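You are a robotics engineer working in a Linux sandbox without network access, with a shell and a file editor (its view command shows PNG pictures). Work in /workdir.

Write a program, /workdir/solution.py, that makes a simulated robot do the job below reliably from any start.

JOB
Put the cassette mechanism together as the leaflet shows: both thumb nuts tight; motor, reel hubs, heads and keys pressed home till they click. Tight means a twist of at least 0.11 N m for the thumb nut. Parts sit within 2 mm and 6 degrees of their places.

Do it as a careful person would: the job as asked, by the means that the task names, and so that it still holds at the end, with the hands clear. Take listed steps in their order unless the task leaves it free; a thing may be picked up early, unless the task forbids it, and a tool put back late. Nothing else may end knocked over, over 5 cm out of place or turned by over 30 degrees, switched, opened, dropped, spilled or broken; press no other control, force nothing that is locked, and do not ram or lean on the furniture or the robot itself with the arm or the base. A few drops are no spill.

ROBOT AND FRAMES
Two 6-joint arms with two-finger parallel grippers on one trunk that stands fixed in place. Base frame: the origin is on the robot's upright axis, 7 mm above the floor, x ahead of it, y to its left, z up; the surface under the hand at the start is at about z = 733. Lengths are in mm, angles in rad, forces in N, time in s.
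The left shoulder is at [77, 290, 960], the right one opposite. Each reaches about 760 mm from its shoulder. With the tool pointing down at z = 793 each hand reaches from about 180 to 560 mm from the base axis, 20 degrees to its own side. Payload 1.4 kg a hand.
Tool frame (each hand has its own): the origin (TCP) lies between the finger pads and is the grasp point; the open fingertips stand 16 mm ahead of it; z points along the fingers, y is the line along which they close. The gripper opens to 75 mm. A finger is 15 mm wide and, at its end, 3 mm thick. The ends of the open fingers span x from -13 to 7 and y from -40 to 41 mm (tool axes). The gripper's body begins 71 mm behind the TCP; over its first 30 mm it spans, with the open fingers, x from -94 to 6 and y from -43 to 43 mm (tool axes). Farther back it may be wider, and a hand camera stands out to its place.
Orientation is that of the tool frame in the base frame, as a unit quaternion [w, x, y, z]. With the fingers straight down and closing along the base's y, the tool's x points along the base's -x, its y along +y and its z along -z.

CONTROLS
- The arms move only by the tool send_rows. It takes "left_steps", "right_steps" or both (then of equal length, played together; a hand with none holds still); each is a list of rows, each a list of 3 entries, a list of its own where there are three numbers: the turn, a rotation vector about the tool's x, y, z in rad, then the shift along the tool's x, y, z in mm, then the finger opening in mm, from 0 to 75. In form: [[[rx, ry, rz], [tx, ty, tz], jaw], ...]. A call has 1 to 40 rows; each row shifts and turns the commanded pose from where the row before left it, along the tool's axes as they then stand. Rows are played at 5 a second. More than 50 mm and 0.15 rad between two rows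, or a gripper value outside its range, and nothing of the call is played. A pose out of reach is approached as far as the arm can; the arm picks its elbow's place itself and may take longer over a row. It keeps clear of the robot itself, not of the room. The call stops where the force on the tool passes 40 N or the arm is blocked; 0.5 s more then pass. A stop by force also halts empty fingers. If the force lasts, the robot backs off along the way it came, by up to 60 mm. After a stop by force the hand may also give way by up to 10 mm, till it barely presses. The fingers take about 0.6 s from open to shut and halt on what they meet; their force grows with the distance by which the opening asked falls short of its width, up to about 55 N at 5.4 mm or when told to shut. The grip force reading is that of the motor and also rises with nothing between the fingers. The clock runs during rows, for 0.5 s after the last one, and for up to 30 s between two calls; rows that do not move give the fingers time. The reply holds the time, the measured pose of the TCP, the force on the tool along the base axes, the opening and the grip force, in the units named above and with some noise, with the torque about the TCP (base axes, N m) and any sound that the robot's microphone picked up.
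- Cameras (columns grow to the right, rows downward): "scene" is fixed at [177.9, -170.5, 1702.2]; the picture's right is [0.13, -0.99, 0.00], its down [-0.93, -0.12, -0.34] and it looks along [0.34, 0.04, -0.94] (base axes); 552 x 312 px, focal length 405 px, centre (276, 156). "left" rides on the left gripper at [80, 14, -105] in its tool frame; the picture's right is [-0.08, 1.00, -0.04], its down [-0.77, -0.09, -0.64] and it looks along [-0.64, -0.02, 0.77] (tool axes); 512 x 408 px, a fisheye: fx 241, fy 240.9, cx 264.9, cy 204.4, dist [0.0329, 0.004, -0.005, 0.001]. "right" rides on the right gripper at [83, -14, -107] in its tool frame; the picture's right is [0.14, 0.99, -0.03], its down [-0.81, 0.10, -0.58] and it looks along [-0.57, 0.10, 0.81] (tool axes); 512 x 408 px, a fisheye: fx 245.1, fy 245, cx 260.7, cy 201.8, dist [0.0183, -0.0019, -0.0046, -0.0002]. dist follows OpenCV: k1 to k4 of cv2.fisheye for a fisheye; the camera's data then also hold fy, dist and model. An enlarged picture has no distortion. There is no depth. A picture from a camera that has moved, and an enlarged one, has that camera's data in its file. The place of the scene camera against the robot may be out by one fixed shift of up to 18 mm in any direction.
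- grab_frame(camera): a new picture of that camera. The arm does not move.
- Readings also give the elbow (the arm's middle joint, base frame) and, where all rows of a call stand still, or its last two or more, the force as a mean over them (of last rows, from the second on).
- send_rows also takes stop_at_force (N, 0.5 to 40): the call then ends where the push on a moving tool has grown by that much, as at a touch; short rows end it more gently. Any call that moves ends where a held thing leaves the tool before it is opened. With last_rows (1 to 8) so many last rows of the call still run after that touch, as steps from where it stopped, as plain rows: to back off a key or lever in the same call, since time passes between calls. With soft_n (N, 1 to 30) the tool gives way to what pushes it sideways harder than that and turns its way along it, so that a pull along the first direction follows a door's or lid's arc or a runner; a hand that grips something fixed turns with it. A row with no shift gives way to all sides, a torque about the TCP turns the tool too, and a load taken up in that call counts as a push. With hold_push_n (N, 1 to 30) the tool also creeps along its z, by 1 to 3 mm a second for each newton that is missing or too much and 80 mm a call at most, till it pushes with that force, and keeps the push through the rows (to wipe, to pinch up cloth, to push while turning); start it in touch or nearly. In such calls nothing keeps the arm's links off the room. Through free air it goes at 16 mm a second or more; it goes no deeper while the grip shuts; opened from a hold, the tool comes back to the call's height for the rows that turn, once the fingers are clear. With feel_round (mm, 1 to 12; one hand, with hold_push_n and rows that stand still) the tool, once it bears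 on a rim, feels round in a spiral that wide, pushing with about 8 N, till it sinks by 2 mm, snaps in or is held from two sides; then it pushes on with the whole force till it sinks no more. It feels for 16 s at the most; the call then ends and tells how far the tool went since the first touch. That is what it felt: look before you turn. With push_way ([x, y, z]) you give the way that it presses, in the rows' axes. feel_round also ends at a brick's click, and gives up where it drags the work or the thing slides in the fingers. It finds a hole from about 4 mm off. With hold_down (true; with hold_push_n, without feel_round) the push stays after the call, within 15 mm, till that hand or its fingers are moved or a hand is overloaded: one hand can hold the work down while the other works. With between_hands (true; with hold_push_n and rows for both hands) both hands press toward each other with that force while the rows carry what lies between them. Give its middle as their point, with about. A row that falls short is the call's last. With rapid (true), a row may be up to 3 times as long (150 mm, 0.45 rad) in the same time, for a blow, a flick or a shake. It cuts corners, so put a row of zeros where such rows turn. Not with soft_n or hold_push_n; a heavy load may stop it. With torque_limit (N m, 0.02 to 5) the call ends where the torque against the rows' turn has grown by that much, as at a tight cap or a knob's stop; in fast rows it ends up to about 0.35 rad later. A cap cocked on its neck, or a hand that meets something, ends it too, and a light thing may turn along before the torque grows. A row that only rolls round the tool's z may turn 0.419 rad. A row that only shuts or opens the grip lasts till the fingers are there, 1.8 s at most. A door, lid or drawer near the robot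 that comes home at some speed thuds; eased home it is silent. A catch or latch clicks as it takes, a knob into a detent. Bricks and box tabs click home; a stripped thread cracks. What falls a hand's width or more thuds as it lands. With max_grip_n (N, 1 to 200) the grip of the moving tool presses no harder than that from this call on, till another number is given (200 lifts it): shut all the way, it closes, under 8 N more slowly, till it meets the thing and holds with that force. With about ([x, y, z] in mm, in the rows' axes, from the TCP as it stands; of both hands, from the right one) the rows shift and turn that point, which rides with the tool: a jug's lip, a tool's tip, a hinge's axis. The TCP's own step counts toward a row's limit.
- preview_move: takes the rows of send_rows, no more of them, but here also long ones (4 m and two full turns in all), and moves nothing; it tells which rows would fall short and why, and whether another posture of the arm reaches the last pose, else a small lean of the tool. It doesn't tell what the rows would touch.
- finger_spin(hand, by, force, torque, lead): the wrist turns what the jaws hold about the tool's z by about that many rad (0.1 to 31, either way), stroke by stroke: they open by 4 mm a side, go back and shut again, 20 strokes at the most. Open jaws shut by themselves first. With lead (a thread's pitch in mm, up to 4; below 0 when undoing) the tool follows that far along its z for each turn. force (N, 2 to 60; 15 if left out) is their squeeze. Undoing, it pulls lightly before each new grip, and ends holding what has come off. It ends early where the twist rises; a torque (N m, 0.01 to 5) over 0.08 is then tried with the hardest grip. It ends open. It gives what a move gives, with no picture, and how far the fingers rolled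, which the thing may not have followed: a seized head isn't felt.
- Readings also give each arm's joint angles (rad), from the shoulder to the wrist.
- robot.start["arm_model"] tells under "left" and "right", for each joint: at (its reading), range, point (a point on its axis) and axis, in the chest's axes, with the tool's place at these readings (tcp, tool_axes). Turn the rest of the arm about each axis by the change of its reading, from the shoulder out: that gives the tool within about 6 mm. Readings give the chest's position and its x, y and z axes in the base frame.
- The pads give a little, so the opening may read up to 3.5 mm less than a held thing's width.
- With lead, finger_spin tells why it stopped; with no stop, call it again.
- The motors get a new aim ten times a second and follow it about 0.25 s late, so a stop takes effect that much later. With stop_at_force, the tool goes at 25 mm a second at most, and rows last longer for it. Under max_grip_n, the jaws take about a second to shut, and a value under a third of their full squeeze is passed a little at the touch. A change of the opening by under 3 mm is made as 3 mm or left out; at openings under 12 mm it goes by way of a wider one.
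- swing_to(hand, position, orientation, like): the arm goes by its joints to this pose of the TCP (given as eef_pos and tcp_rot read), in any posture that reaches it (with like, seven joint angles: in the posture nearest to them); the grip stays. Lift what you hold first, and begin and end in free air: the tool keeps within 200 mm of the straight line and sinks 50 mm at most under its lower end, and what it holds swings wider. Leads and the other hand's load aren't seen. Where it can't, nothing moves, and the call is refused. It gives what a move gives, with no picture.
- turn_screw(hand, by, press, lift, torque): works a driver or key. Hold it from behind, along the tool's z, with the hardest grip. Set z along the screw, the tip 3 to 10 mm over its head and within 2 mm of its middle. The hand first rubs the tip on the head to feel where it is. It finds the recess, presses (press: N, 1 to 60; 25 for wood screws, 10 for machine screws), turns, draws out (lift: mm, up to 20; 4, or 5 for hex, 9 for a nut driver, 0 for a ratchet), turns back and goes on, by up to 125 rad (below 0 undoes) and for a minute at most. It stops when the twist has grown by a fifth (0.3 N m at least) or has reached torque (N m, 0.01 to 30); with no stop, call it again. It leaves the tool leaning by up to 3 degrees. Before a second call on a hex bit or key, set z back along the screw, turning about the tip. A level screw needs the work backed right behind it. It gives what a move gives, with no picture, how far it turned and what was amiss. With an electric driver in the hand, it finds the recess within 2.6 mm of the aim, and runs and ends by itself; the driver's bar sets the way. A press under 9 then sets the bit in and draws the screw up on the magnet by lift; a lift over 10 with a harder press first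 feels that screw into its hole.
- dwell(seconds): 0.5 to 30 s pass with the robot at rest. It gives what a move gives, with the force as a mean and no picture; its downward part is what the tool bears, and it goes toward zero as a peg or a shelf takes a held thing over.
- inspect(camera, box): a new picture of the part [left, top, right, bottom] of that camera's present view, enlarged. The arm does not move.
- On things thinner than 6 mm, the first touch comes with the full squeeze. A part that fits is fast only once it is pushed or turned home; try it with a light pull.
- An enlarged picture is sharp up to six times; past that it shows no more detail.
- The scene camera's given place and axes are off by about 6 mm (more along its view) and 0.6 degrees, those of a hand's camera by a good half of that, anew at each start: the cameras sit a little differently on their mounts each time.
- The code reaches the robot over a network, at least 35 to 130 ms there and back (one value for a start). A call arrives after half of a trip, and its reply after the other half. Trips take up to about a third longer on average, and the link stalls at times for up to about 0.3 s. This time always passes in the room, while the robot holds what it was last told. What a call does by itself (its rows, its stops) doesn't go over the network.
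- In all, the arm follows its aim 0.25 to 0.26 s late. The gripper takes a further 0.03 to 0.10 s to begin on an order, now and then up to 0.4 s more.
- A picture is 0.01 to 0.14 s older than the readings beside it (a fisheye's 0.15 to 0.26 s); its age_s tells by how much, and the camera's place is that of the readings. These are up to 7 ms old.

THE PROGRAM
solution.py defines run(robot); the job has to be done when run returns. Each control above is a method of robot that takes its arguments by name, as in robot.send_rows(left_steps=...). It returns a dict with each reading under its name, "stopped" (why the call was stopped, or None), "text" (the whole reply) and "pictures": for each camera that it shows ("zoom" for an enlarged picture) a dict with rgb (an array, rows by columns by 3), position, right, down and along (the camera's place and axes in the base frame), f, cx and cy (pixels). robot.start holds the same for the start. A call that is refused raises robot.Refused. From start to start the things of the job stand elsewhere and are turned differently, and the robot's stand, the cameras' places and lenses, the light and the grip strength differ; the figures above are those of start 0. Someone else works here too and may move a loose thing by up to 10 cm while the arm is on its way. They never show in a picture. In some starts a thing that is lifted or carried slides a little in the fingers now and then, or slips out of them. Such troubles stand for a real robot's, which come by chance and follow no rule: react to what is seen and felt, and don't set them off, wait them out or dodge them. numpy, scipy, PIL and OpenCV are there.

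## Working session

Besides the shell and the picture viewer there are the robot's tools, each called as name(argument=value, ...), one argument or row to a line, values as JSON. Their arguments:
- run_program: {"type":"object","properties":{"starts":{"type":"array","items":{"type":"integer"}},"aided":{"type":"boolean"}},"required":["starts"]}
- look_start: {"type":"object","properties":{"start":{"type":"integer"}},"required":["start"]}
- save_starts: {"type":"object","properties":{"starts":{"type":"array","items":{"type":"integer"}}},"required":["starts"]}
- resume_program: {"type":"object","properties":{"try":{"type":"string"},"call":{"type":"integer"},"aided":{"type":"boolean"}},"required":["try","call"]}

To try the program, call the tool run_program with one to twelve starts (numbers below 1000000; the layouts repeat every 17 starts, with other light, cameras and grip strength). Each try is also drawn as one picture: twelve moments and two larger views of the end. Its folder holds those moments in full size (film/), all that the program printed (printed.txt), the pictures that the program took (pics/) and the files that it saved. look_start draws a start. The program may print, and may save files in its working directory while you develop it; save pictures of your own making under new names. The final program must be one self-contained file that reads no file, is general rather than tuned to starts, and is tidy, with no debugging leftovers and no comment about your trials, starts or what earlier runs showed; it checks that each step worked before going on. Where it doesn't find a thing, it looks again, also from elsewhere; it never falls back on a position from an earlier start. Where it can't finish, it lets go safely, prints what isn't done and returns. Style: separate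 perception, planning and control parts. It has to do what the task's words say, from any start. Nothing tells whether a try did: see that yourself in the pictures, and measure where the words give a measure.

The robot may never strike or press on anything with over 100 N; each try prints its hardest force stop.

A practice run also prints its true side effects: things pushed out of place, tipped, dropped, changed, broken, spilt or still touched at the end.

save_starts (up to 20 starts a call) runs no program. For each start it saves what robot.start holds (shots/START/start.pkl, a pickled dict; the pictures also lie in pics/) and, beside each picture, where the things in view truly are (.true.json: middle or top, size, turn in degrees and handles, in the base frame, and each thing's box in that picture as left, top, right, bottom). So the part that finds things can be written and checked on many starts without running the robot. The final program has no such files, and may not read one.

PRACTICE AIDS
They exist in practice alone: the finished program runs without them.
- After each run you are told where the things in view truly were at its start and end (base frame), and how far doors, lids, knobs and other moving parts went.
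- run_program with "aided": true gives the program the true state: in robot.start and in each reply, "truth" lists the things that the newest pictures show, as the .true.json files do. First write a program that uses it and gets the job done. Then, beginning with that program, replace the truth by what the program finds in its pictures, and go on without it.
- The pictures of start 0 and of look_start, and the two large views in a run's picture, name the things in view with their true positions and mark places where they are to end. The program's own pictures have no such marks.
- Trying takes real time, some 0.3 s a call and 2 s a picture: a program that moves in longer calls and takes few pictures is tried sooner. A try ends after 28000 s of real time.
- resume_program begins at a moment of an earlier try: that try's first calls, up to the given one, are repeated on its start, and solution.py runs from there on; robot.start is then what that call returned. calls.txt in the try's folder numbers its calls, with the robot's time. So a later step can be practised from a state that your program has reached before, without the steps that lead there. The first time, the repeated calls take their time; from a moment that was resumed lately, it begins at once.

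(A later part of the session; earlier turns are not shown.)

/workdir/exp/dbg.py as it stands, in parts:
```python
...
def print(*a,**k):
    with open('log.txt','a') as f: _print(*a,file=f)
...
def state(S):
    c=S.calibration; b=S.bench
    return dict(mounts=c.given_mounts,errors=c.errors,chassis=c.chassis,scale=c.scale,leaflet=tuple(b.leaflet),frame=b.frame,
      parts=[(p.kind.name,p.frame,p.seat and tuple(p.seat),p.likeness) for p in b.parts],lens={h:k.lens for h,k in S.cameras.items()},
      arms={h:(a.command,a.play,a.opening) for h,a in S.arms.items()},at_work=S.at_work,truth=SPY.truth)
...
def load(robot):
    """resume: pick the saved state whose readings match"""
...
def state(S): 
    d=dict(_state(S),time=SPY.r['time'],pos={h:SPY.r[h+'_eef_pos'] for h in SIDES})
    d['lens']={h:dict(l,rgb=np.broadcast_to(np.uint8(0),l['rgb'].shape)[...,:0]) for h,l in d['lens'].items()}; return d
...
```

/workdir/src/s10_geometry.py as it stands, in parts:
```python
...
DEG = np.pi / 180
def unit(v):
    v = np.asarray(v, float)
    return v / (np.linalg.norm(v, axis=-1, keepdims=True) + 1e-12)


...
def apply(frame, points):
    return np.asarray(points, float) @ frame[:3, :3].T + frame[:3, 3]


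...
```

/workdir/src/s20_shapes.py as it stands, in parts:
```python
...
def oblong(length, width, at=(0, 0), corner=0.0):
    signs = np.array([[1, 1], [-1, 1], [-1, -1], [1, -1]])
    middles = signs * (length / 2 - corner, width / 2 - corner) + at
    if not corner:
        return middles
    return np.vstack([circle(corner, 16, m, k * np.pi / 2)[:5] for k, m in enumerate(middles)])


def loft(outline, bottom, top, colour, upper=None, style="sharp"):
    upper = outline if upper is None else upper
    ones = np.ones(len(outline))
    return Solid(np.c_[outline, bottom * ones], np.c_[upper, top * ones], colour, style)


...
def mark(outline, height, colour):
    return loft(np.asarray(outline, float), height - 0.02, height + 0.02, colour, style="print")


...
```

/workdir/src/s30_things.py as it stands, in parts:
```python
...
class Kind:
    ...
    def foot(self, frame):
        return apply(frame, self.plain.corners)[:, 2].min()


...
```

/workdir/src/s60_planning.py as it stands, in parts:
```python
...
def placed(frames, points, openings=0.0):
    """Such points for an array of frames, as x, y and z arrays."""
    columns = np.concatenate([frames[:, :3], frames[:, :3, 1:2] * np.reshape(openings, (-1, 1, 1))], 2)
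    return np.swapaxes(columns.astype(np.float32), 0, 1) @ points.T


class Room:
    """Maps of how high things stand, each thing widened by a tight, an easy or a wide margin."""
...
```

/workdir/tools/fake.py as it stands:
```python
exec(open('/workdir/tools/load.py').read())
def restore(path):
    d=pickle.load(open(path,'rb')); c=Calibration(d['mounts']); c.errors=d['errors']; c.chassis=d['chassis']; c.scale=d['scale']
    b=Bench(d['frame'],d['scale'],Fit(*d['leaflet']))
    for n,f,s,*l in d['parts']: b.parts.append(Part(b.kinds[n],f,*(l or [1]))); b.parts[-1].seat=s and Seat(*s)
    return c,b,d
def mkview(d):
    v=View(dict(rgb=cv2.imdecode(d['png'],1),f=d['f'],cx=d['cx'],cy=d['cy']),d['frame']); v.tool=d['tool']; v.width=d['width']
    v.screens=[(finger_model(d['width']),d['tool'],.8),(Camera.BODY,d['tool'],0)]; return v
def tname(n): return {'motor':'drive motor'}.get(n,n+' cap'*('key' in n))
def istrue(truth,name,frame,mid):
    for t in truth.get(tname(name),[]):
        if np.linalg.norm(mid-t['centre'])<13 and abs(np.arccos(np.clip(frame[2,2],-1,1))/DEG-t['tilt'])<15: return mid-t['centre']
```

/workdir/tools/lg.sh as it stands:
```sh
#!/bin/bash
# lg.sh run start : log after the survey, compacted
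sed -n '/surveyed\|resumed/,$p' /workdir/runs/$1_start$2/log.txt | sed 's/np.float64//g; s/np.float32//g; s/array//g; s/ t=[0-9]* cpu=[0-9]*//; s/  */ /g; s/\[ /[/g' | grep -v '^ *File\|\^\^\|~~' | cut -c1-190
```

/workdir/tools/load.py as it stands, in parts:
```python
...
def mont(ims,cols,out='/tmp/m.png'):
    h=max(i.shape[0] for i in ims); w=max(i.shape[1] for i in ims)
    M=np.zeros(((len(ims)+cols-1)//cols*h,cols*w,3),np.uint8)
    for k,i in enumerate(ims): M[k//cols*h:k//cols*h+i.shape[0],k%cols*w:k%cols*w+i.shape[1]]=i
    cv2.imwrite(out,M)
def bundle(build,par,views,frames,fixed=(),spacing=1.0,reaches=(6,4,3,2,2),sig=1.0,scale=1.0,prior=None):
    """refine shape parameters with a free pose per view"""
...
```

```bash
cd /workdir && tools/lg.sh 022 10 | grep -v 'desc\|lying\|tile\|spot' | cut -c1-110 | head -90
```

```text
#98 surveyed; missing Counter({'play head': 1, 'stop key': 1})
#99 ===== 11 erase head
#101 PLAN erase head [500.43 -212.4 754.48] ('right', (11.7), (21.7), 'cost', (12.5), 'tilt', 1, ([496.51, -30
#109 fingers 0 -> 10.2 [-0.1 0.1 -0.4]
#114 sink [-0. 0. -5.6] F [0.1 0.3 3.6]
#116 fingers 16.7 -> 16.2 [0.2 -0. 0.5]
#119 PLAN erase head [495.02 -310.37 754.84] ('right', (11.7), (21.7), 'cost', (4.5), 'tilt', 40, None)
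#126 fingers 0 -> 10.2 [-0.2 0.1 0.1]
#128 held 0.89 [-0.3 -0.1 0.6] [-0. -0. -0.]
#132 seat 0.68 ch [-0.9 -0. 0.2] OFF [-0.47 1.64 13.71] [-0.1 0.6 -0.1]
#134 sink [-0.2 0.7 -1.3] F [-1.6 -2.1 2.7]
#135 wiggle [0.6 -2.3 -1.8] F [-5. -2.6 3.9]
#137 seat 0.66 ch [1.6 0.6 -1.5] OFF [-0.31 0.13 4.98] [-0.1 0.5 -0.2]
#140 sink [-0.2 1.6 -1.2] F [-0.9 -1. 3.5]
#141 wiggle [1.3 -2.7 -1.6] F [-0.1 -0.2 2.5]
#142 held 0.72 [0.1 -0. -0.5] [0. -1. -0.]
#143 seat 0.65 ch [1.1 1. 0.4] OFF [0.45 0.13 4.24] [-0.2 1.9 0. ]
#144 push 10.0 tool [462.81 20.88 780.86] F [-0.8 1.4 6.7]
#145 push 14.0 tool [461.52 19.98 779. ] F [-0.3 0.8 10.8]
 #146 REPLY None ['heard: snap']
#149 fingers 16.7 -> 17.2 [0.2 0.5 0.5]
#152 seat 0.73 ch [-1. -0.1 1.9] OFF [1.22 -0.05 0.23] [0.5 1.5 0.1]
#152 CHECK proud -0.17 fast True truth [[464.0, 35.0, 767.0]]
#152 ===== 12 play head
#211 PLAN play head [500.82 -398.15 747.16] ('right', (17.5), (27.5), 'cost', (15.7), 'tilt', 40, ([354.24, -4
#223 fingers 0 -> 16.0 [1.2 -0.2 0.4]
#225 held 0.75 [-0.2 0.1 -0.2] [-1. -0. -0.]
#228 sink [0.2 0.5 -4. ] F [-1.1 -0.3 2.4]
#230 fingers 22.5 -> 22.0 [-0.1 0.2 -0.1]
#233 PLAN play head [354.46 -47.41 758. ] ('left', (11.7), (21.7), 'cost', (4.1), 'tilt', 40, None)
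play head: the fingers didn't get round the play head
#249 PLAN play head [355.41 -47.59 757.37] ('left', (11.7), (21.7), 'cost', (5.2), 'tilt', 50, None)
#260 fingers 0 -> 10.5 [0.8 -0.2 0.1]
#262 held 0.85 [0.7 -0.3 -1.5] [0. -0. 1.]
play head: the play head can't be fitted as it is held
#266 sink [1.9 0.3 -0.7] F [-4. 6.5 4.7]
#268 fingers 17.0 -> 17.5 [-0.2 0.2 -0.2]
#271 PLAN play head [356.32 -48.89 757.53] ('left', (11.7), (21.7), 'cost', (6.1), 'tilt', 40, None)
play head: the fingers didn't get round the play head
#287 PLAN play head [357.32 -48.64 757.31] ('left', (11.7), (21.7), 'cost', (7.0), 'tilt', 50, None)
#302 fingers 0 -> 10.5 [0.2 -0. 0. ]
#307 held 0.91 [0.3 0.1 -0.3] [0. 1. 0.]
#308 seat 0.8 ch [-0.4 0.1 -0.5] OFF [1.11 -1.06 9.29] [0.9 -0. 0.3]
#310 sink [0.5 -1. -0.8] F [-2.2 2.2 4. ]
#311 wiggle [-2. -1.2 -2.7] F [1.5 1.1 4.7]
#313 seat 0.78 ch [2.3 -1.2 -0.6] OFF [-0.87 0.24 6.46] [0.3 -1.5 -0.1]
#318 sink [-0.2 -0.2 -0.3] F [-2.4 2.8 6. ]
#319 wiggle [-1.2 -0.6 -0.9] F [-1.1 0.8 3.9]
#321 seat 0.79 ch [-0.6 -1.1 -0.2] OFF [-1.79 0.57 6.32] [0.1 -1.4 -0.3]
#345 sink [0.4 0.4 -0.7] F [-2.6 3. 9.5]
#346 wiggle [-2.2 -0. -1.5] F [2.3 -0.7 7.2]
#348 seat 0.8 ch [-0.4 -1.7 -1.6] OFF [-0.24 -0.19 5.82] [0.4 -1.5 -0. ]
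play head: the play head didn't find its seat
#354 sink [0.5 -0.1 -0.4] F [-0.7 1.7 7.8]
#356 fingers 17.0 -> 17.2 [1.8 0.9 2.8]
#359 PLAN play head [339.31 -37.7 757.5 ] ('left', (11.7), (21.7), 'cost', (9.0), 'tilt', 50, None)
play head: the play head isn't where it was
#368 PLAN play head [339.24 -37.55 757.89] ('left', (11.7), (21.7), 'cost', (9.9), 'tilt', 40, None)
#375 fingers 0 -> 10.0 [0.1 0.1 0.1]
#377 held 0.9 [0.1 -0.2 0.6] [2. 2. 2.]
#380 held 0.65 [-1. 0.2 1.6] [-2. 0. -1.]
#381 seat 0.67 ch [-0.3 -0.5 0.5] OFF [-1.17 -1.55 11.09] [-0.2 0.4 2.1]
#383 sink [-0.3 -0.8 -1.4] F [-1. 2.3 1.9]
#384 wiggle [-1.4 -1.2 -0.9] F [1. 0.5 1.7]
#386 seat 0.58 ch [-1.2 -0.9 -0. ] OFF [-2.99 0.26 4.32] [0.2 -0.3 0.2]
#391 sink [0.2 0.2 -0.4] F [-0.5 1.6 3. ]
#392 wiggle [-1.6 -1.3 -0.5] F [0.7 1.1 4. ]
#394 seat 0.64 ch [2.8 -0.3 -0.8] OFF [1. 1.4 5.63] [0.1 0. -0.5]
#395 Traceback (most recent call last):
 try: A.fit(SEATS[k])
 self._carry(part, seat, failed)
 handling.insert(seat)
 height = self._enter(seat, place)
 old=getattr(cls,name); setattr(cls,name,lambda *a,**k: f(old,*a,**k))
 self.go([*self.line(self.aim, top, 20), self.joints_for(top), *down])
 self.follow([*postures, postures[-1]])
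 reply = self.robot.send_rows(**{f"{self.hand}_steps": rows[k:k + 40]}, **options)
 if os.path.exists('/workdir/STOP') or os.path.exists('STOP') or s.r.get('time',0)>LIMIT: raise RuntimeError('
RuntimeError: stopped by me
```

```bash
cd /workdir && tools/lg.sh 022 11 | grep -v 'desc\|lying\|tile\|spot\|push' | cut -c1-110 | head -90
```

```text
#120 surveyed; missing Counter({'reel hub': 1})
#121 ===== 11 erase head
#121 PLAN erase head [236.91 -103.71 745.77] ('right', (11.2), (21.2), 'cost', (14.8), 'tilt', 21, ([319.51, -
#129 fingers 0 -> 10.1 [-0. 0.1 -0.3]
#131 held 0.86 [-0.5 -0.1 0.9] [-0. 0. 0.]
#134 sink [0.2 0.4 -3.3] F [-1.6 -0.5 3.9]
#136 fingers 16.3 -> 15.8 [-0.1 0.3 0.1]
#139 PLAN erase head [317.12 -239.08 745.67] ('right', (11.2), (21.2), 'cost', (4.8), 'tilt', 40, None)
#153 fingers 0 -> 9.8 [-0.2 0. -0.1]
#155 held 0.92 [-0.5 0. 0.8] [-2. 1. -2.]
#158 held 0.97 [-0.6 0.1 1.2] [-0. 2. -0.]
#159 seat 0.71 ch [-1.9 0.5 1.1] OFF [0.72 2.46 12.1 ] [0.4 -2. 0.4]
#163 sink [-0. 0.5 -1.7] F [-2.4 -2.1 4.1]
#164 wiggle [1.1 -2.5 -1.2] F [-0.2 0.1 0.8]
#165 held 0.8 [-0.5 -0.1 0.7] [1. 0. 0.]
erase head: the chassis can't be made out
#170 sink [-0.2 0.6 -5.4] F [0. -0.4 0.9]
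#172 fingers 16.3 -> 16.8 [-0.2 -0.3 0.1]
#175 PLAN erase head [314.52 -240.02 745.31] ('right', (11.2), (21.2), 'cost', (7.3), 'tilt', 40, None)
#181 fingers 0 -> 9.8 [1.2 -0.7 -0.2]
#183 held 0.89 [-0.7 -0.1 0.3] [-2. 0. -2.]
#186 held 0.86 [-0.6 -0.1 0.8] [2. -0. 2.]
#187 seat 0.7 ch [-0.4 0.3 0.6] OFF [-1.01 2.03 13.21] [0.5 0.6 -2.6]
#189 sink [0.6 0.3 -1.6] F [-1.7 0. -1. ]
#190 wiggle [0.9 -1.9 -1.3] F [-0.2 0.4 1.1]
#191 held 0.79 [-0.2 0. 0.2] [-0. -0. -0.]
#192 seat 0.67 ch [1.7 1.7 -0.4] OFF [-0.38 0.03 4.6 ] [0.1 0.3 0.8]
#205 sink [3.1 3.3 -0.5] F [-1. -0.8 3.4]
#206 wiggle [1.5 -2. -0.9] F [-3.4 -1.9 5.7]
#207 held 0.87 [0.1 0.1 -0.2] [-2. 1. -2.]
#208 seat 0.71 ch [0.2 -0.4 -0.4] OFF [-1.59 5.58 5.28] [0.9 0.3 2.4]
#212 sink [3.3 4. -0.8] F [-0.6 -1. 3.6]
#213 wiggle [1.3 -1.6 -0.6] F [-0.7 0.1 2.7]
#215 seat 0.71 ch [-0.2 0. -0.1] OFF [-0.59 4.6 5.39] [0.6 1.3 -0.3]
#217 sink [2.2 3.4 -0.1] F [-1.6 -1.5 3.7]
#218 wiggle [1.3 -1.7 -0.5] F [-0.7 0.8 2.8]
#220 seat 0.71 ch [-0.9 -1.1 0.3] OFF [-1.43 5.8 5.38] [0.7 1.1 -0.4]
#222 sink [-0.2 0.5 -0.2] F [-2.6 -3.6 7.3]
#223 wiggle [1.1 -1.9 -0.6] F [-1.6 -1.2 3.2]
#224 held 0.78 [-0.1 -0. 0.2] [0. 1. 0.]
#225 seat 0.68 ch [0.1 0.9 -0.4] OFF [0.83 -0.08 5.41] [-0.7 -0.5 -0.6]
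#227 sink [-0.3 0.4 -0.5] F [-2.5 -3.9 6.2]
#228 wiggle [1.6 -1.9 -0.7] F [-1.2 -2.9 5.5]
#230 seat 0.67 ch [0.3 0.2 -0.1] OFF [0.86 -0.01 5.37] [-0.6 0.9 -0.1]
#233 sink [-0.6 1.3 -0.5] F [-2.6 -3.6 5.9]
#234 wiggle [1.5 -1.8 -0.5] F [-1.1 -1. 7.6]
#235 held 0.82 [0. 0. 0.5] [0. 4. -0.]
#236 seat 0.66 ch [-0.2 0.7 0.1] OFF [0.2 -0.05 4.99] [-0.7 -3.8 0.1]
#243 sink [1.9 3.1 -0.6] F [-1. -1.6 4.7]
#244 wiggle [1. -1.4 -0.7] F [-1.7 -1.2 4.5]
#246 seat 0.71 ch [-0.6 -1.4 0.1] OFF [0.4 4.76 5.29] [0.6 0.6 -0.3]
#248 sink [-0.4 0.5 -1.3] F [-2. -2.4 6.6]
#249 wiggle [0.9 -1.6 -0.9] F [0.5 -0.6 5.2]
#251 seat 0.66 ch [0.1 0.8 -0.4] OFF [-1.33 -0.12 4.4 ] [0.1 0.8 -0.2]
erase head: the erase head didn't find its seat
#255 sink [-0.1 0.5 -5.6] F [-2.3 1. 3.9]
#257 fingers 16.1 -> 15.6 [-0.1 0.2 0.3]
#260 PLAN erase head [310.52 -243.59 745.23] ('right', (11.2), (21.2), 'cost', (9.3), 'tilt', 40, None)
#266 fingers 0 -> 9.6 [0.7 -0.8 0.1]
#268 held 0.92 [-1. 0.1 -0.1] [-3. -2. -2.]
#271 held 0.83 [-0.6 -0. 0.9] [1. -0. 0.]
#272 seat 0.69 ch [-2. -0. 0.9] OFF [1.09 2.58 13.69] [0.4 0.7 -1.1]
#283 sink [-0. 0.3 -1. ] F [-1.8 -1.4 4.3]
#284 wiggle [1.3 -2.1 -1. ] F [-0.3 -0.1 2.8]
#285 held 0.79 [-0.1 0. 0.3] [-0. 2. -1.]
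#286 seat 0.7 ch [2.7 1.6 -1.2] OFF [-1.87 -0.14 5.38] [0.4 -1.5 1.2]
#290 sink [2.5 2.8 -0.5] F [-2.6 -1.4 5. ]
#291 wiggle [1.3 -2.5 -0.8] F [-1.8 -0.7 2.4]
#293 seat 0.7 ch [0.2 -0.1 0. ] OFF [-1.26 4.19 5.51] [0.3 1.1 0.1]
#295 sink [1.8 2.6 -0.6] F [0. -1. 3.]
#296 wiggle [1. -1.6 -0.7] F [-1.2 -1.1 4.1]
#298 seat 0.69 ch [-0.6 -0.6 0.1] OFF [0.41 3.33 5.37] [0.4 1.1 0.1]
#300 sink [-0.1 0.5 -0.2] F [-2.8 -2.9 6.6]
#301 wiggle [1.3 -2.4 -0.9] F [-4.4 -1.3 4.5]
#302 held 0.71 [0.1 -0.1 -0.2] [1. -0. 1.]
#303 seat 0.7 ch [0.4 1.1 -0.5] OFF [0.72 0.02 5.58] [-0.5 0.9 -1.4]
#305 sink [2.1 2.9 -0.1] F [-1.6 -1.5 5.1]
#306 wiggle [0.9 -1.5 -0.7] F [-1.2 -0.9 4.2]
#308 seat 0.7 ch [-0.2 -1.3 0.4] OFF [-0.96 5.81 5.47] [0.2 1. -0.6]
#311 sink [0.5 1.6 -0.5] F [-1.6 -3.9 7.9]
#312 wiggle [1.4 -2.2 -0.8] F [-0.3 -0.5 4.8]
#313 held 0.83 [-0. 0.1 -0. ] [-1. -0. -1.]
#314 seat 0.69 ch [-0.1 0.6 -0.4] OFF [0.97 -0.19 5.53] [0.2 0.5 0.8]
#318 sink [-0.3 0.8 -0.5] F [-2.8 -3.5 6.9]
#319 wiggle [1.4 -2.2 -0.4] F [-3.1 -1.7 5.9]
#320 held 0.76 [0.3 -0.3 -0.4] [3. 1. 1.]
#321 seat 0.69 ch [-0. 0.1 0.2] OFF [1.42 0.18 5.55] [-0. 0. -2.8]
#323 sink [1.6 2.1 -0.4] F [-1.4 -1.3 4.4]
#324 wiggle [0.3 -1.1 -0.2] F [1.6 1.5 3.2]
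#325 held 0.9 [0. 0.3 -0.1] [-3. -1. -1.]
```

```bash
cd /workdir && tools/lg.sh 022 10 | sed -n '/^#233 PLAN/,/^#262/p' | cut -c1-100; tools/lg.sh 022 11 | sed -n '/^#139 PLAN/,/^#155/p' | cut -c1-100; python3 - <<'E'
exec(open('/workdir/tools/load.py').read())
def g(s,n): return min(glob.glob(f'/workdir/runs/022_start{s}/ov/*'),key=lambda f:abs(int(os.path.basename(f)[:4])-n))
f=[g(s,n) for s,n in [(10,236),(10,259),(10,262),(10,312),(10,313),(11,165),(11,166),(11,224)]]
mont([cv2.resize(cv2.imread(x),(380,380)) for x in f],4)
E
```

```text
#233 PLAN play head [354.46 -47.41 758. ] ('left', (11.7), (21.7), 'cost', (4.1), 'tilt', 40, None)
#237 lying 0.78 [1.2 -0. -0.5] [1. -0. 1.]
#238 desc [-0.1 0.7 3.6] Fz 2.6
#239 desc [0.5 -1.3 3.3] Fz 3.2
#240 desc [-0.2 -1. 3.3] Fz 3.8
#241 desc [0.1 -1.4 2.8] Fz 2.2
#242 desc [-0. 0.4 3.2] Fz 4.0
#243 desc [-0.8 -0.5 2.5] Fz 5.4
#244 desc [-1.2 -0.9 2. ] Fz 5.6
#245 lying 0.81 [-1.1 -0.1 0.5] [-0. -0. 0.]
#246 desc [-1. -0.4 3.6] Fz 6.9
play head: the fingers didn't get round the play head
#249 spot [352. -49. 758.] play head 0.78 up [-1. 0.01 0.01] (([0.16, -0.46, 2.39]), 90)
#249 PLAN play head [355.41 -47.59 757.37] ('left', (11.7), (21.7), 'cost', (5.2), 'tilt', 50, None)
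#252 lying 0.74 [1.8 0.8 0.3] [0. 7. 1.]
#253 desc [0.3 -0.2 1.4] Fz 3.0
#254 lying 0.87 [-1.6 -0.3 -0.2] [-1. -7. -1.]
#255 desc [0.5 -1.3 1.7] Fz 2.0
#256 desc [0.4 -0.4 1.2] Fz 2.7
#257 lying 0.8 [-0.2 0.3 0.3] [0. -0. 0.]
#258 desc [1.4 0. 1.2] Fz 3.3
#259 lying 0.78 [-0.6 -0.2 0.6] [0. -0. 0.]
#260 fingers 0 -> 10.5 [0.8 -0.2 0.1]
#262 held 0.85 [0.7 -0.3 -1.5] [0. -0. 1.]
#139 PLAN erase head [317.12 -239.08 745.67] ('right', (11.2), (21.2), 'cost', (4.8), 'tilt', 40, No
#142 lying 0.87 [1.2 -0.4 -1.4] [-0. -0. 0.]
#143 desc [-0.7 0.4 0.3] Fz 0.6
#144 lying 0.84 [0. -0. -0.3] [-0. 2. -0.]
#145 desc [-1.2 -0.5 0.3] Fz 2.2
#146 lying 0.84 [-0.5 0. 0.6] [0. -2. 0.]
#147 desc [0.3 -0.4 0.8] Fz 1.1
#148 lying 0.84 [0.7 0.2 0.4] [0. 0. -0.]
#149 desc [-0.6 1.1 0.6] Fz 1.3
#150 lying 0.87 [-0.4 0. -0.6] [-0. -1. 0.]
#151 desc [-0.2 0.6 0. ] Fz 1.1
#152 lying 0.86 [0.1 -0.2 -0.3] [-0. -0. 0.]
#153 fingers 0 -> 9.8 [-0.2 0. -0.1]
#155 held 0.92 [-0.5 0. 0.8] [-2. 1. -2.]
```

View /tmp/m.png

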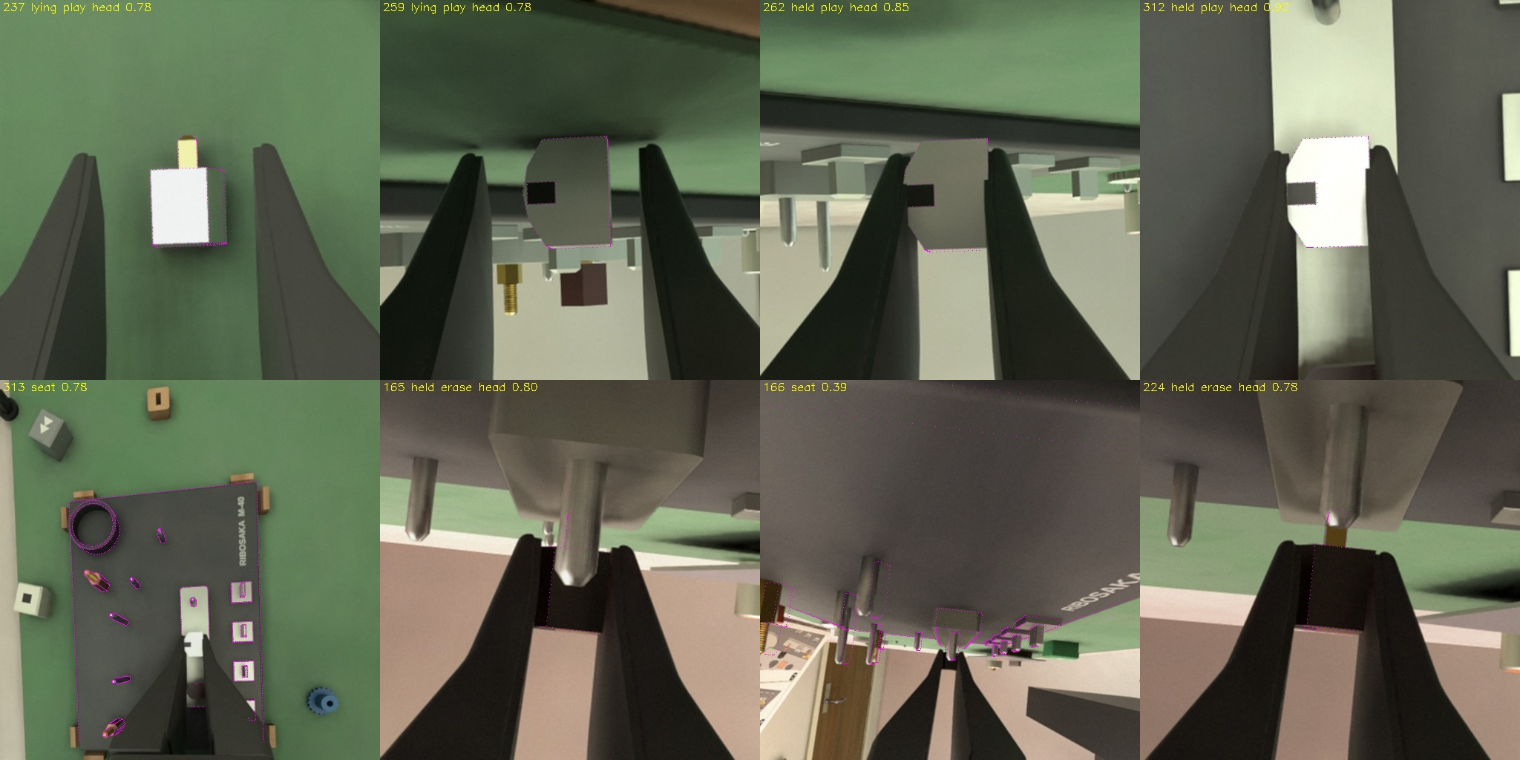

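```bash
cd /workdir && cat > /tmp/t4.py <<'E'
exec(open('/workdir/tools/fake.py').read())
for name,w in (('play head',15),('erase head',10)):
    V,F,S,N=[],[],[],[]
    for s in (10,11):
        sc=pickle.load(open(f'runs/022_start{s}/state.pkl','rb'))['scale']; last=None
        for f in sorted(glob.glob(f'runs/022_start{s}/dump/*refind*')):
            d=pickle.load(open(f,'rb'))
            if d['kind']!=name: continue
            key=np.r_[d['view']['frame'][:3,3]]
            if last is not None and np.linalg.norm(key-last)<12: continue
            last=key; V.append(mkview(d['view'])); F.append(d['got']); S.append(sc); N.append((s,f[-22:-4]))
    print(name,len(V))
    def build(w,ya,xb,yb,apex,back,h,bl,bw,bh,tl,tw,th,ml,mw,my):
        face=np.array([[-w,-back],[w,-back],[w,ya],[xb,yb],[0,apex],[-xb,yb],[-w,ya]])
        return [loft(face,0,h,'x'),mark(oblong(ml,mw,(0,my)),h,'b'),loft(oblong(bl,bw),-bh,0,'b'),loft(oblong(tl,tw),-th,-bh,'b',oblong(bl,bw))]
    par=dict(w=w/2,ya=3,xb=w/4,yb=5.3,apex=6,back=6,h=12,bl=8,bw=3.05,bh=5.08,tl=6.2,tw=1.2,th=6,ml=3.1,mw=4.1,my=3.3)
    p,G=bundle(build,par,V,F,fixed=('h',),spacing=.5,scale=np.array(S),reaches=(5,4,3,2,2))
    print([(n[0],n[1][:4] if n[1][0]!='/' else n[1][1:5],round(float((g[:3,3]-f[:3,3])@unit(f[:3,3]-v.eye)),1)) for n,f,g,v in zip(N,F,G,V)])
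E
python3 /tmp/t4.py; tools/lg.sh 022 13 | grep -v 'desc\|lying\|tile\|spot\|push\|fingers' | cut -c1-110 | head -120
```

```text
play head 24
w=7.47, ya=3.00, xb=3.77, yb=5.26, apex=6.00, back=6.03, bl=7.95, bw=3.09, bh=5.01, tl=5.76(±0.24), tw=1.13(±0.07), th=5.90, ml=2.98, mw=3.87, my=3.43
[(10, '0214', -0.2), (10, '0216', -0.2), (10, 'p/02', 0.1), (10, '0237', 0.2), (10, '0245', 0.1), (10, '0252', -0.8), (10, '0257', -0.5), (10, 'p/02', -0.3), (10, '0274', 0.1), (10, '0282', 0.0), (10, '0290', -0.5), (10, '0292', 0.4), (10, 'p/03', -0.7), (10, '0362', -0.3), (10, '0371', 0.1), (10, '0374', 0.0), (10, 'p/03', 1.0), (10, 'p/03', 0.2), (11, '0393', -0.3), (11, 'p/03', 0.1), (11, '0409', 0.2), (11, '0412', 0.0), (11, 'p/04', -0.3), (11, 'p/04', -0.2)]
erase head 32
w=5.08, ya=2.99, xb=2.58, yb=5.34, apex=6.10, back=6.03, bl=8.27(±0.08), bw=3.09, bh=5.09, tl=6.31(±0.08), tw=1.23, th=5.95, ml=9.40(±0.21), mw=4.00(±0.08), my=3.40
[(10, '0104', 0.7), (10, '0106', 0.8), (10, 'p/01', 0.7), (10, '0122', 0.2), (10, '0125', 0.3), (10, 'p/01', -0.0), (10, 'p/01', 0.1), (10, '0151', 0.4), (11, '0124', 0.0), (11, '0126', 0.2), (11, 'p/01', 0.0), (11, '0142', 0.5), (11, '0144', 0.7), (11, 'p/01', -0.2), (11, 'p/01', -0.0), (11, 'p/01', -0.2), (11, '0178', 0.1), (11, '0180', 0.3), (11, 'p/01', 0.0), (11, 'p/01', 0.2), (11, 'p/02', 0.0), (11, 'p/02', 0.2), (11, 'p/02', -0.0), (11, '0263', 0.2), (11, '0265', 0.6), (11, 'p/02', 0.1), (11, 'p/02', 0.8), (11, 'p/02', -0.1), (11, '0343', 0.5), (11, '0345', 0.3), (11, 'p/03', 0.1), (11, 'p/03', 0.2)]
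#107 surveyed; missing Counter({'cam gear': 1})
#108 ===== 14 stop key
#108 PLAN stop key [401.71 -416.78 742.35] ('right', (18.9), (28.9), 'cost', (1.1), 'tilt', 0, None)
#120 seat 0.75 ch [1.2 -0.4 -0.4] OFF [0.33 -0.3 15.32] [0.3 0.4 -0.4]
#124 sink [0.2 -0.1 -3.9] F [-0.4 -0.1 3. ]
#126 seat 0.78 ch [0.5 -0.1 0.5] OFF [0.83 -0.22 2.61] [-0.3 0.2 0.1]
 #127 REPLY None ['heard: snap']
#133 seat 0.76 ch [-0.9 0.7 -0.5] OFF [0.91 -0.13 1.93] [0.3 0.4 0.2]
#133 CHECK proud 0.66 fast True truth []
#133 ===== 15 wind key
#133 PLAN wind key [285.91 -84.73 743.67] ('right', (18.9), (28.9), 'cost', (1.1), 'tilt', 1, None)
#141 held 0.81 [0. 0.1 -0.3] [-0. -0. -0.]
#144 held 0.8 [0.2 -0.1 -0.4] [0. -0. 0.]
#145 seat 0.72 ch [-1.2 -0.3 1.7] OFF [1.25 0.61 13.44] [0.4 0.2 -0.2]
#150 sink [0.4 0. -0.9] F [-0.1 -0.9 2.6]
 #151 REPLY None ['heard: snap']
#151 wiggle [-0.4 -1.6 -6.8] F [-1.3 -0.8 0.1]
#157 seat 0.71 ch [-0.7 0.3 -1. ] OFF [0.15 0.08 1.87] [0.1 0.1 -0.3]
#157 CHECK proud 1.66 fast True truth []
#157 PLAN wind key [376.16 -77.14 751.27] ('right', (18.9), (28.9), 'cost', (1.2), 'tilt', 0, None)
#177 seat 0.8 ch [-0.1 0.1 0.1] OFF [0.34 -0.11 1.15] [-0.2 -0. -0.3]
#177 CHECK proud 0.68 fast False truth []
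#177 PLAN wind key [376.2 -77.11 751.27] ('right', (18.9), (28.9), 'cost', (1.2), 'tilt', 0, None)
#197 seat 0.79 ch [0.2 0.3 0.1] OFF [0.26 -0.1 1.74] [-0.5 1.3 -0.3]
#197 CHECK proud 1.38 fast False truth []
#197 PLAN wind key [376.28 -77.18 751.27] ('right', (18.9), (28.9), 'cost', (1.2), 'tilt', 0, None)
#227 seat 0.8 ch [0.3 0.2 -0.1] OFF [1.07 -0.19 2.21] [-0.6 -0.7 0.1]
#227 CHECK proud 0.7 fast False truth []
#227 PLAN wind key [376.31 -77.27 751.27] ('right', (18.9), (28.9), 'cost', (1.2), 'tilt', 0, None)
#247 seat 0.79 ch [-0.1 0. 0.1] OFF [0.53 -0.12 2. ] [-0.5 0.8 -0.2]
#247 CHECK proud 1.27 fast False truth []
#247 PLAN wind key [376.32 -77.23 751.27] ('right', (18.9), (28.9), 'cost', (1.2), 'tilt', 0, None)
#269 seat 0.79 ch [0.5 0.2 0.3] OFF [0.91 -0.15 1.99] [-0.4 -0.6 -0.2]
#269 CHECK proud 0.71 fast False truth []
#269 PLAN wind key [376.37 -77.37 751.27] ('right', (18.9), (28.9), 'cost', (1.2), 'tilt', 0, None)
#291 seat 0.8 ch [-0.2 0.1 0. ] OFF [0.74 -0.16 1.75] [-0.5 -0.4 -0.2]
#291 CHECK proud 0.71 fast False truth []
#291 PLAN wind key [376.42 -77.29 751.27] ('right', (18.9), (28.9), 'cost', (1.2), 'tilt', 0, None)
#312 seat 0.8 ch [-0. -0.3 0.1] OFF [0.39 -0.16 1.3 ] [-0.5 -0.1 -0.3]
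#312 CHECK proud 0.76 fast False truth []
#312 PLAN wind key [376.33 -77.27 751.27] ('right', (18.9), (28.9), 'cost', (1.2), 'tilt', 0, None)
#332 seat 0.81 ch [0.5 0.6 0. ] OFF [0.32 -0.09 1.16] [-0.3 0. -0.3]
#332 CHECK proud 0.71 fast False truth []
#332 PLAN wind key [376.49 -77.44 751.27] ('right', (18.9), (28.9), 'cost', (1.2), 'tilt', 0, None)
#354 seat 0.79 ch [0. 0.1 0.3] OFF [0.57 -0.12 1.5 ] [-0.3 -0.2 -0.3]
#354 CHECK proud 0.7 fast False truth []
#354 PLAN wind key [376.51 -77.45 751.27] ('right', (18.9), (28.9), 'cost', (1.2), 'tilt', 0, None)
#374 seat 0.8 ch [0.4 0.6 -0.1] OFF [0.17 -0.06 1.56] [-0.4 1.3 -0.3]
#374 CHECK proud 1.33 fast False truth []
#374 PLAN wind key [376.67 -77.57 751.27] ('right', (18.9), (28.9), 'cost', (1.2), 'tilt', 0, None)
#394 seat 0.79 ch [-0.3 -0.4 0.3] OFF [0.15 -0.07 1.32] [-0.2 1. -0.3]
#394 CHECK proud 1.11 fast False truth []
#394 PLAN wind key [376.56 -77.44 751.27] ('right', (18.9), (28.9), 'cost', (1.2), 'tilt', 0, None)
#414 seat 0.8 ch [0.2 0.1 -0. ] OFF [0.26 -0.11 1.07] [-0.3 0.1 -0.4]
#414 CHECK proud 0.72 fast False truth []
#414 PLAN wind key [376.6 -77.49 751.27] ('right', (18.9), (28.9), 'cost', (1.2), 'tilt', 0, None)
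#435 seat 0.8 ch [0.1 -0.3 0.2] OFF [0.26 -0.11 1.05] [-0.3 0.1 -0.3]
#435 CHECK proud 0.68 fast False truth []
#435 PLAN wind key [376.5 -77.49 751.27] ('right', (18.9), (28.9), 'cost', (1.2), 'tilt', 0, None)
#461 seat 0.79 ch [0.2 -0.1 0.1] OFF [0.59 -0.14 1.57] [-0.4 -0.3 -0.2]
#461 CHECK proud 0.74 fast False truth []
#461 PLAN wind key [376.47 -77.53 751.27] ('right', (18.9), (28.9), 'cost', (1.2), 'tilt', 0, None)
#481 seat 0.8 ch [-0.1 -0.6 0.3] OFF [0.37 -0.11 1.21] [-0.3 -0. -0.2]
#481 CHECK proud 0.7 fast False truth []
#481 GAVE UP the wind key couldn't be fitted
#481 ===== 16 play key
#481 PLAN play key [446.94 -462.56 731.46] ('right', (20.7), (30.7), 'cost', (8.4), 'tilt', 0, ([344. , -352. 
#489 held 0.85 [0.2 -0.3 -0.4] [1. -0. 0.]
#492 sink [-0.4 -0.5 -5.1] F [-1. 1.1 4.8]
#497 PLAN play key [342.58 -352.57 739.93] ('right', (18.9), (28.9), 'cost', (1.2), 'tilt', 1, None)
#510 seat 0.79 ch [-0.8 1. 1.2] OFF [-0.14 -0.46 14.96] [0.1 -0.7 -0.3]
#512 sink [0.3 -0.2 -0.4] F [0. 0.5 3.7]
#513 wiggle [-0.2 -2.6 -6.3] F [-1.1 0.2 1.2]
#514 held 0.78 [-0.7 0.2 0.7] [-1. -1. -0.]
#515 seat 0.8 ch [2. 0.3 -0.4] OFF [-0.16 -0.11 1.41] [-1. 0.7 0.1]
 #517 REPLY None ['heard: snap']
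#523 seat 0.81 ch [-0.9 -0.2 0. ] OFF [0.07 -0.04 0.82] [-0.2 0.1 0.1]
#523 CHECK proud 0.72 fast True truth [[379.0, -52.0, 758.0]]
#523 ===== 17 record key
#523 PLAN record key [267.26 0.95 736.57] ('right', (18.9), (28.9), 'cost', (3.8), 'tilt', 12, None)
#533 held 0.87 [-0.4 0.1 0. ] [-1. -0. -0.]
#537 seat 0.76 ch [1.2 -1.9 1.3] OFF [-0.11 -2.69 12.87] [0.2 0.2 0.3]
#539 sink [-0.3 -0.1 -5. ] F [0.3 0.1 0.1]
#540 held 0.74 [0.6 -0.3 -0.8] [1. 0. 0.]
#541 seat 0.82 ch [0.7 0.1 0.2] OFF [1.69 -0.3 3.23] [-0.2 0.2 -0.7]
 #543 REPLY None ['heard: snap']
#549 seat 0.78 ch [-0. 0. -0.5] OFF [0.6 -0.18 0.51] [0.1 0.3 -0.6]
#549 CHECK proud 0.16 fast True truth [[383.0, -26.0, 758.0]]
#549 ===== 13 pinch roller
#549 PLAN pinch roller [198.13 -358.55 731.05] ('right', (13.2), (23.2), 'cost', (4.3), 'tilt', 21, None)
#565 seat 0.77 ch [-0. 0.6 1.2] OFF [-0.6 2.08 19.06] [-0.2 0.4 -0. ]
#566 Traceback (most recent call last):
 try: A.fit(SEATS[k])
 self._carry(part, seat, failed)
 handling.insert(seat)
 height = self._enter(seat, place)
 arm.sink(6)
 old=getattr(cls,name); setattr(cls,name,lambda *a,**k: f(old,*a,**k))
 T=s.tool; old(s,*a); say(' sink',(s.tool[:3,3]-T[:3,3]).round(1),'F',s.force)
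 self.go(self.line(self.aim, shift(0, 0, -depth) @ self.aim))
 self.follow([*postures, postures[-1]])
 reply = self.robot.send_rows(**{f"{self.hand}_steps": rows[k:k + 40]}, **options)
 if os.path.exists('/workdir/STOP') or os.path.exists('STOP') or s.r.get('time',0)>LIMIT: raise RuntimeError('
RuntimeError: stopped by me
```

```bash
cd /workdir && cat > /tmp/t5.py <<'E'
exec(open('/workdir/tools/fake.py').read())
for s,ns in ((10,(125,222,245,259,282,301,374)),(11,(152,180,265))):
    c,b,d=restore(f'runs/022_start{s}/state.pkl')
    for n in ns:
        f=glob.glob(f'runs/022_start{s}/dump/{n:04d}*refind*')
        if not f: print('no',n); continue
        e=pickle.load(open(f[0],'rb')); T=e['view']['tool']; k=b.kinds[e['kind']]; floor=k.foot(e['got'])
        P=placed(T[None],Room.FINGERS,e['view']['width'])[:,0].T
        cam=e['view']['frame'][:3,3]
        print(s,n,e['kind'],'tilt',round(np.arccos(-T[2,2])/DEG),'x up' if T[2,0]>0 else 'cam down','foot-board',round(floor-b.board_top,1),'tip',round(P[:,2].min()-floor,1),'(-13,16)',round(apply(T,(-13,0,16))[2]-floor,1),'body',(apply(T,(-94,0,-71))-(0,0,floor)).round(),'cam',round(cam[2]-floor),'y slope',round(T[2,1]/DEG,1))
E
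python3 /tmp/t5.py; tools/lg.sh 022 10 | sed -n '/^#119 PLAN/,/^#126/p;/^#211 PLAN/,/^#223/p;/^#368 PLAN/,/^#375/p' | grep desc | cut -c1-100; ls runs/022_start10/film
```

```text
10 125 erase head tilt 40 x up foot-board 1.2 tip -0.4 (-13,16) -4.0 body [ 471. -440.   10.] cam 151 y slope 0.4
10 222 play head tilt 40 cam down foot-board -8.4 tip 0.6 (-13,16) 13.4 body [ 515. -408.  132.] cam 47 y slope -0.4
10 245 play head tilt 40 x up foot-board 2.3 tip 2.6 (-13,16) -1.0 body [ 252. -132.   14.] cam 152 y slope -0.4
10 259 play head tilt 50 cam down foot-board 1.2 tip 0.7 (-13,16) 15.6 body [349. -53. 134.] cam 20 y slope 0.0
10 282 play head tilt 40 x up foot-board 2.4 tip 2.7 (-13,16) -0.7 body [ 254. -131.   14.] cam 152 y slope -1.1
10 301 play head tilt 52 cam down foot-board 1.2 tip 0.7 (-13,16) 16.0 body [347. -58. 133.] cam 15 y slope -0.2
10 374 play head tilt 40 x up foot-board 3.0 tip 3.0 (-13,16) -0.5 body [ 234. -116.   14.] cam 153 y slope -0.9
11 152 erase head tilt 40 x up foot-board 3.2 tip -0.7 (-13,16) -4.3 body [ 339. -369.   11.] cam 155 y slope 0.4
11 180 erase head tilt 43 x up foot-board 2.9 tip 0.3 (-13,16) -3.5 body [ 341. -370.    6.] cam 156 y slope -0.2
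11 265 erase head tilt 39 x up foot-board 2.6 tip 0.0 (-13,16) -3.6 body [ 338. -373.   12.] cam 156 y slope 0.2
#123 desc [0.1 0.1 1.6] Fz 0.9
#124 desc [-0.2 0.5 0.2] Fz 1.2
#215 desc [1.1 -0.5 0.9] Fz 1.9
#217 desc [1.1 -0.9 0.4] Fz 2.5
#219 desc [1.8 -0.5 1.3] Fz 3.6
#220 desc [2.2 -0.3 1.4] Fz 1.8
#221 desc [0.5 0.6 1.3] Fz 4.2
#372 desc [-0.4 -0.9 -1.3] Fz 0.7
#373 desc [-0.3 -0.2 -0.9] Fz 1.4
00_0s.png
01_30s.png
02_75s.png
03_106s.png
04_141s.png
05_182s.png
06_246s.png
07_314s.png
08_395s.png
09_496s.png
10_652s.png
11_801s.png
```

```bash
cd /workdir && sed -n '236,246p' runs/022_start10/calls.txt | tr '\n' ';'; python3 - <<'E'
exec(open('/workdir/tools/load.py').read())
a=cv2.imread('/workdir/shots/10/pics/000_scene.png'); b=cv2.imread('/workdir/runs/022_start10/film/09_496s.png'); print(a.shape,b.shape)
mont([cv2.resize(a,None,fx=1.5,fy=1.5),b],2)
E
```

```text
236 471.3 s send_rows;237 471.3 s inspect;238 474.7 s send_rows;239 478.3 s send_rows;240 481.9 s send_rows;241 485.4 s send_rows;242 489.0 s send_rows;243 492.5 s send_rows;244 496.1 s send_rows;245 496.1 s inspect;246 499.8 s send_rows;(312, 552, 3) (400, 640, 3)
```

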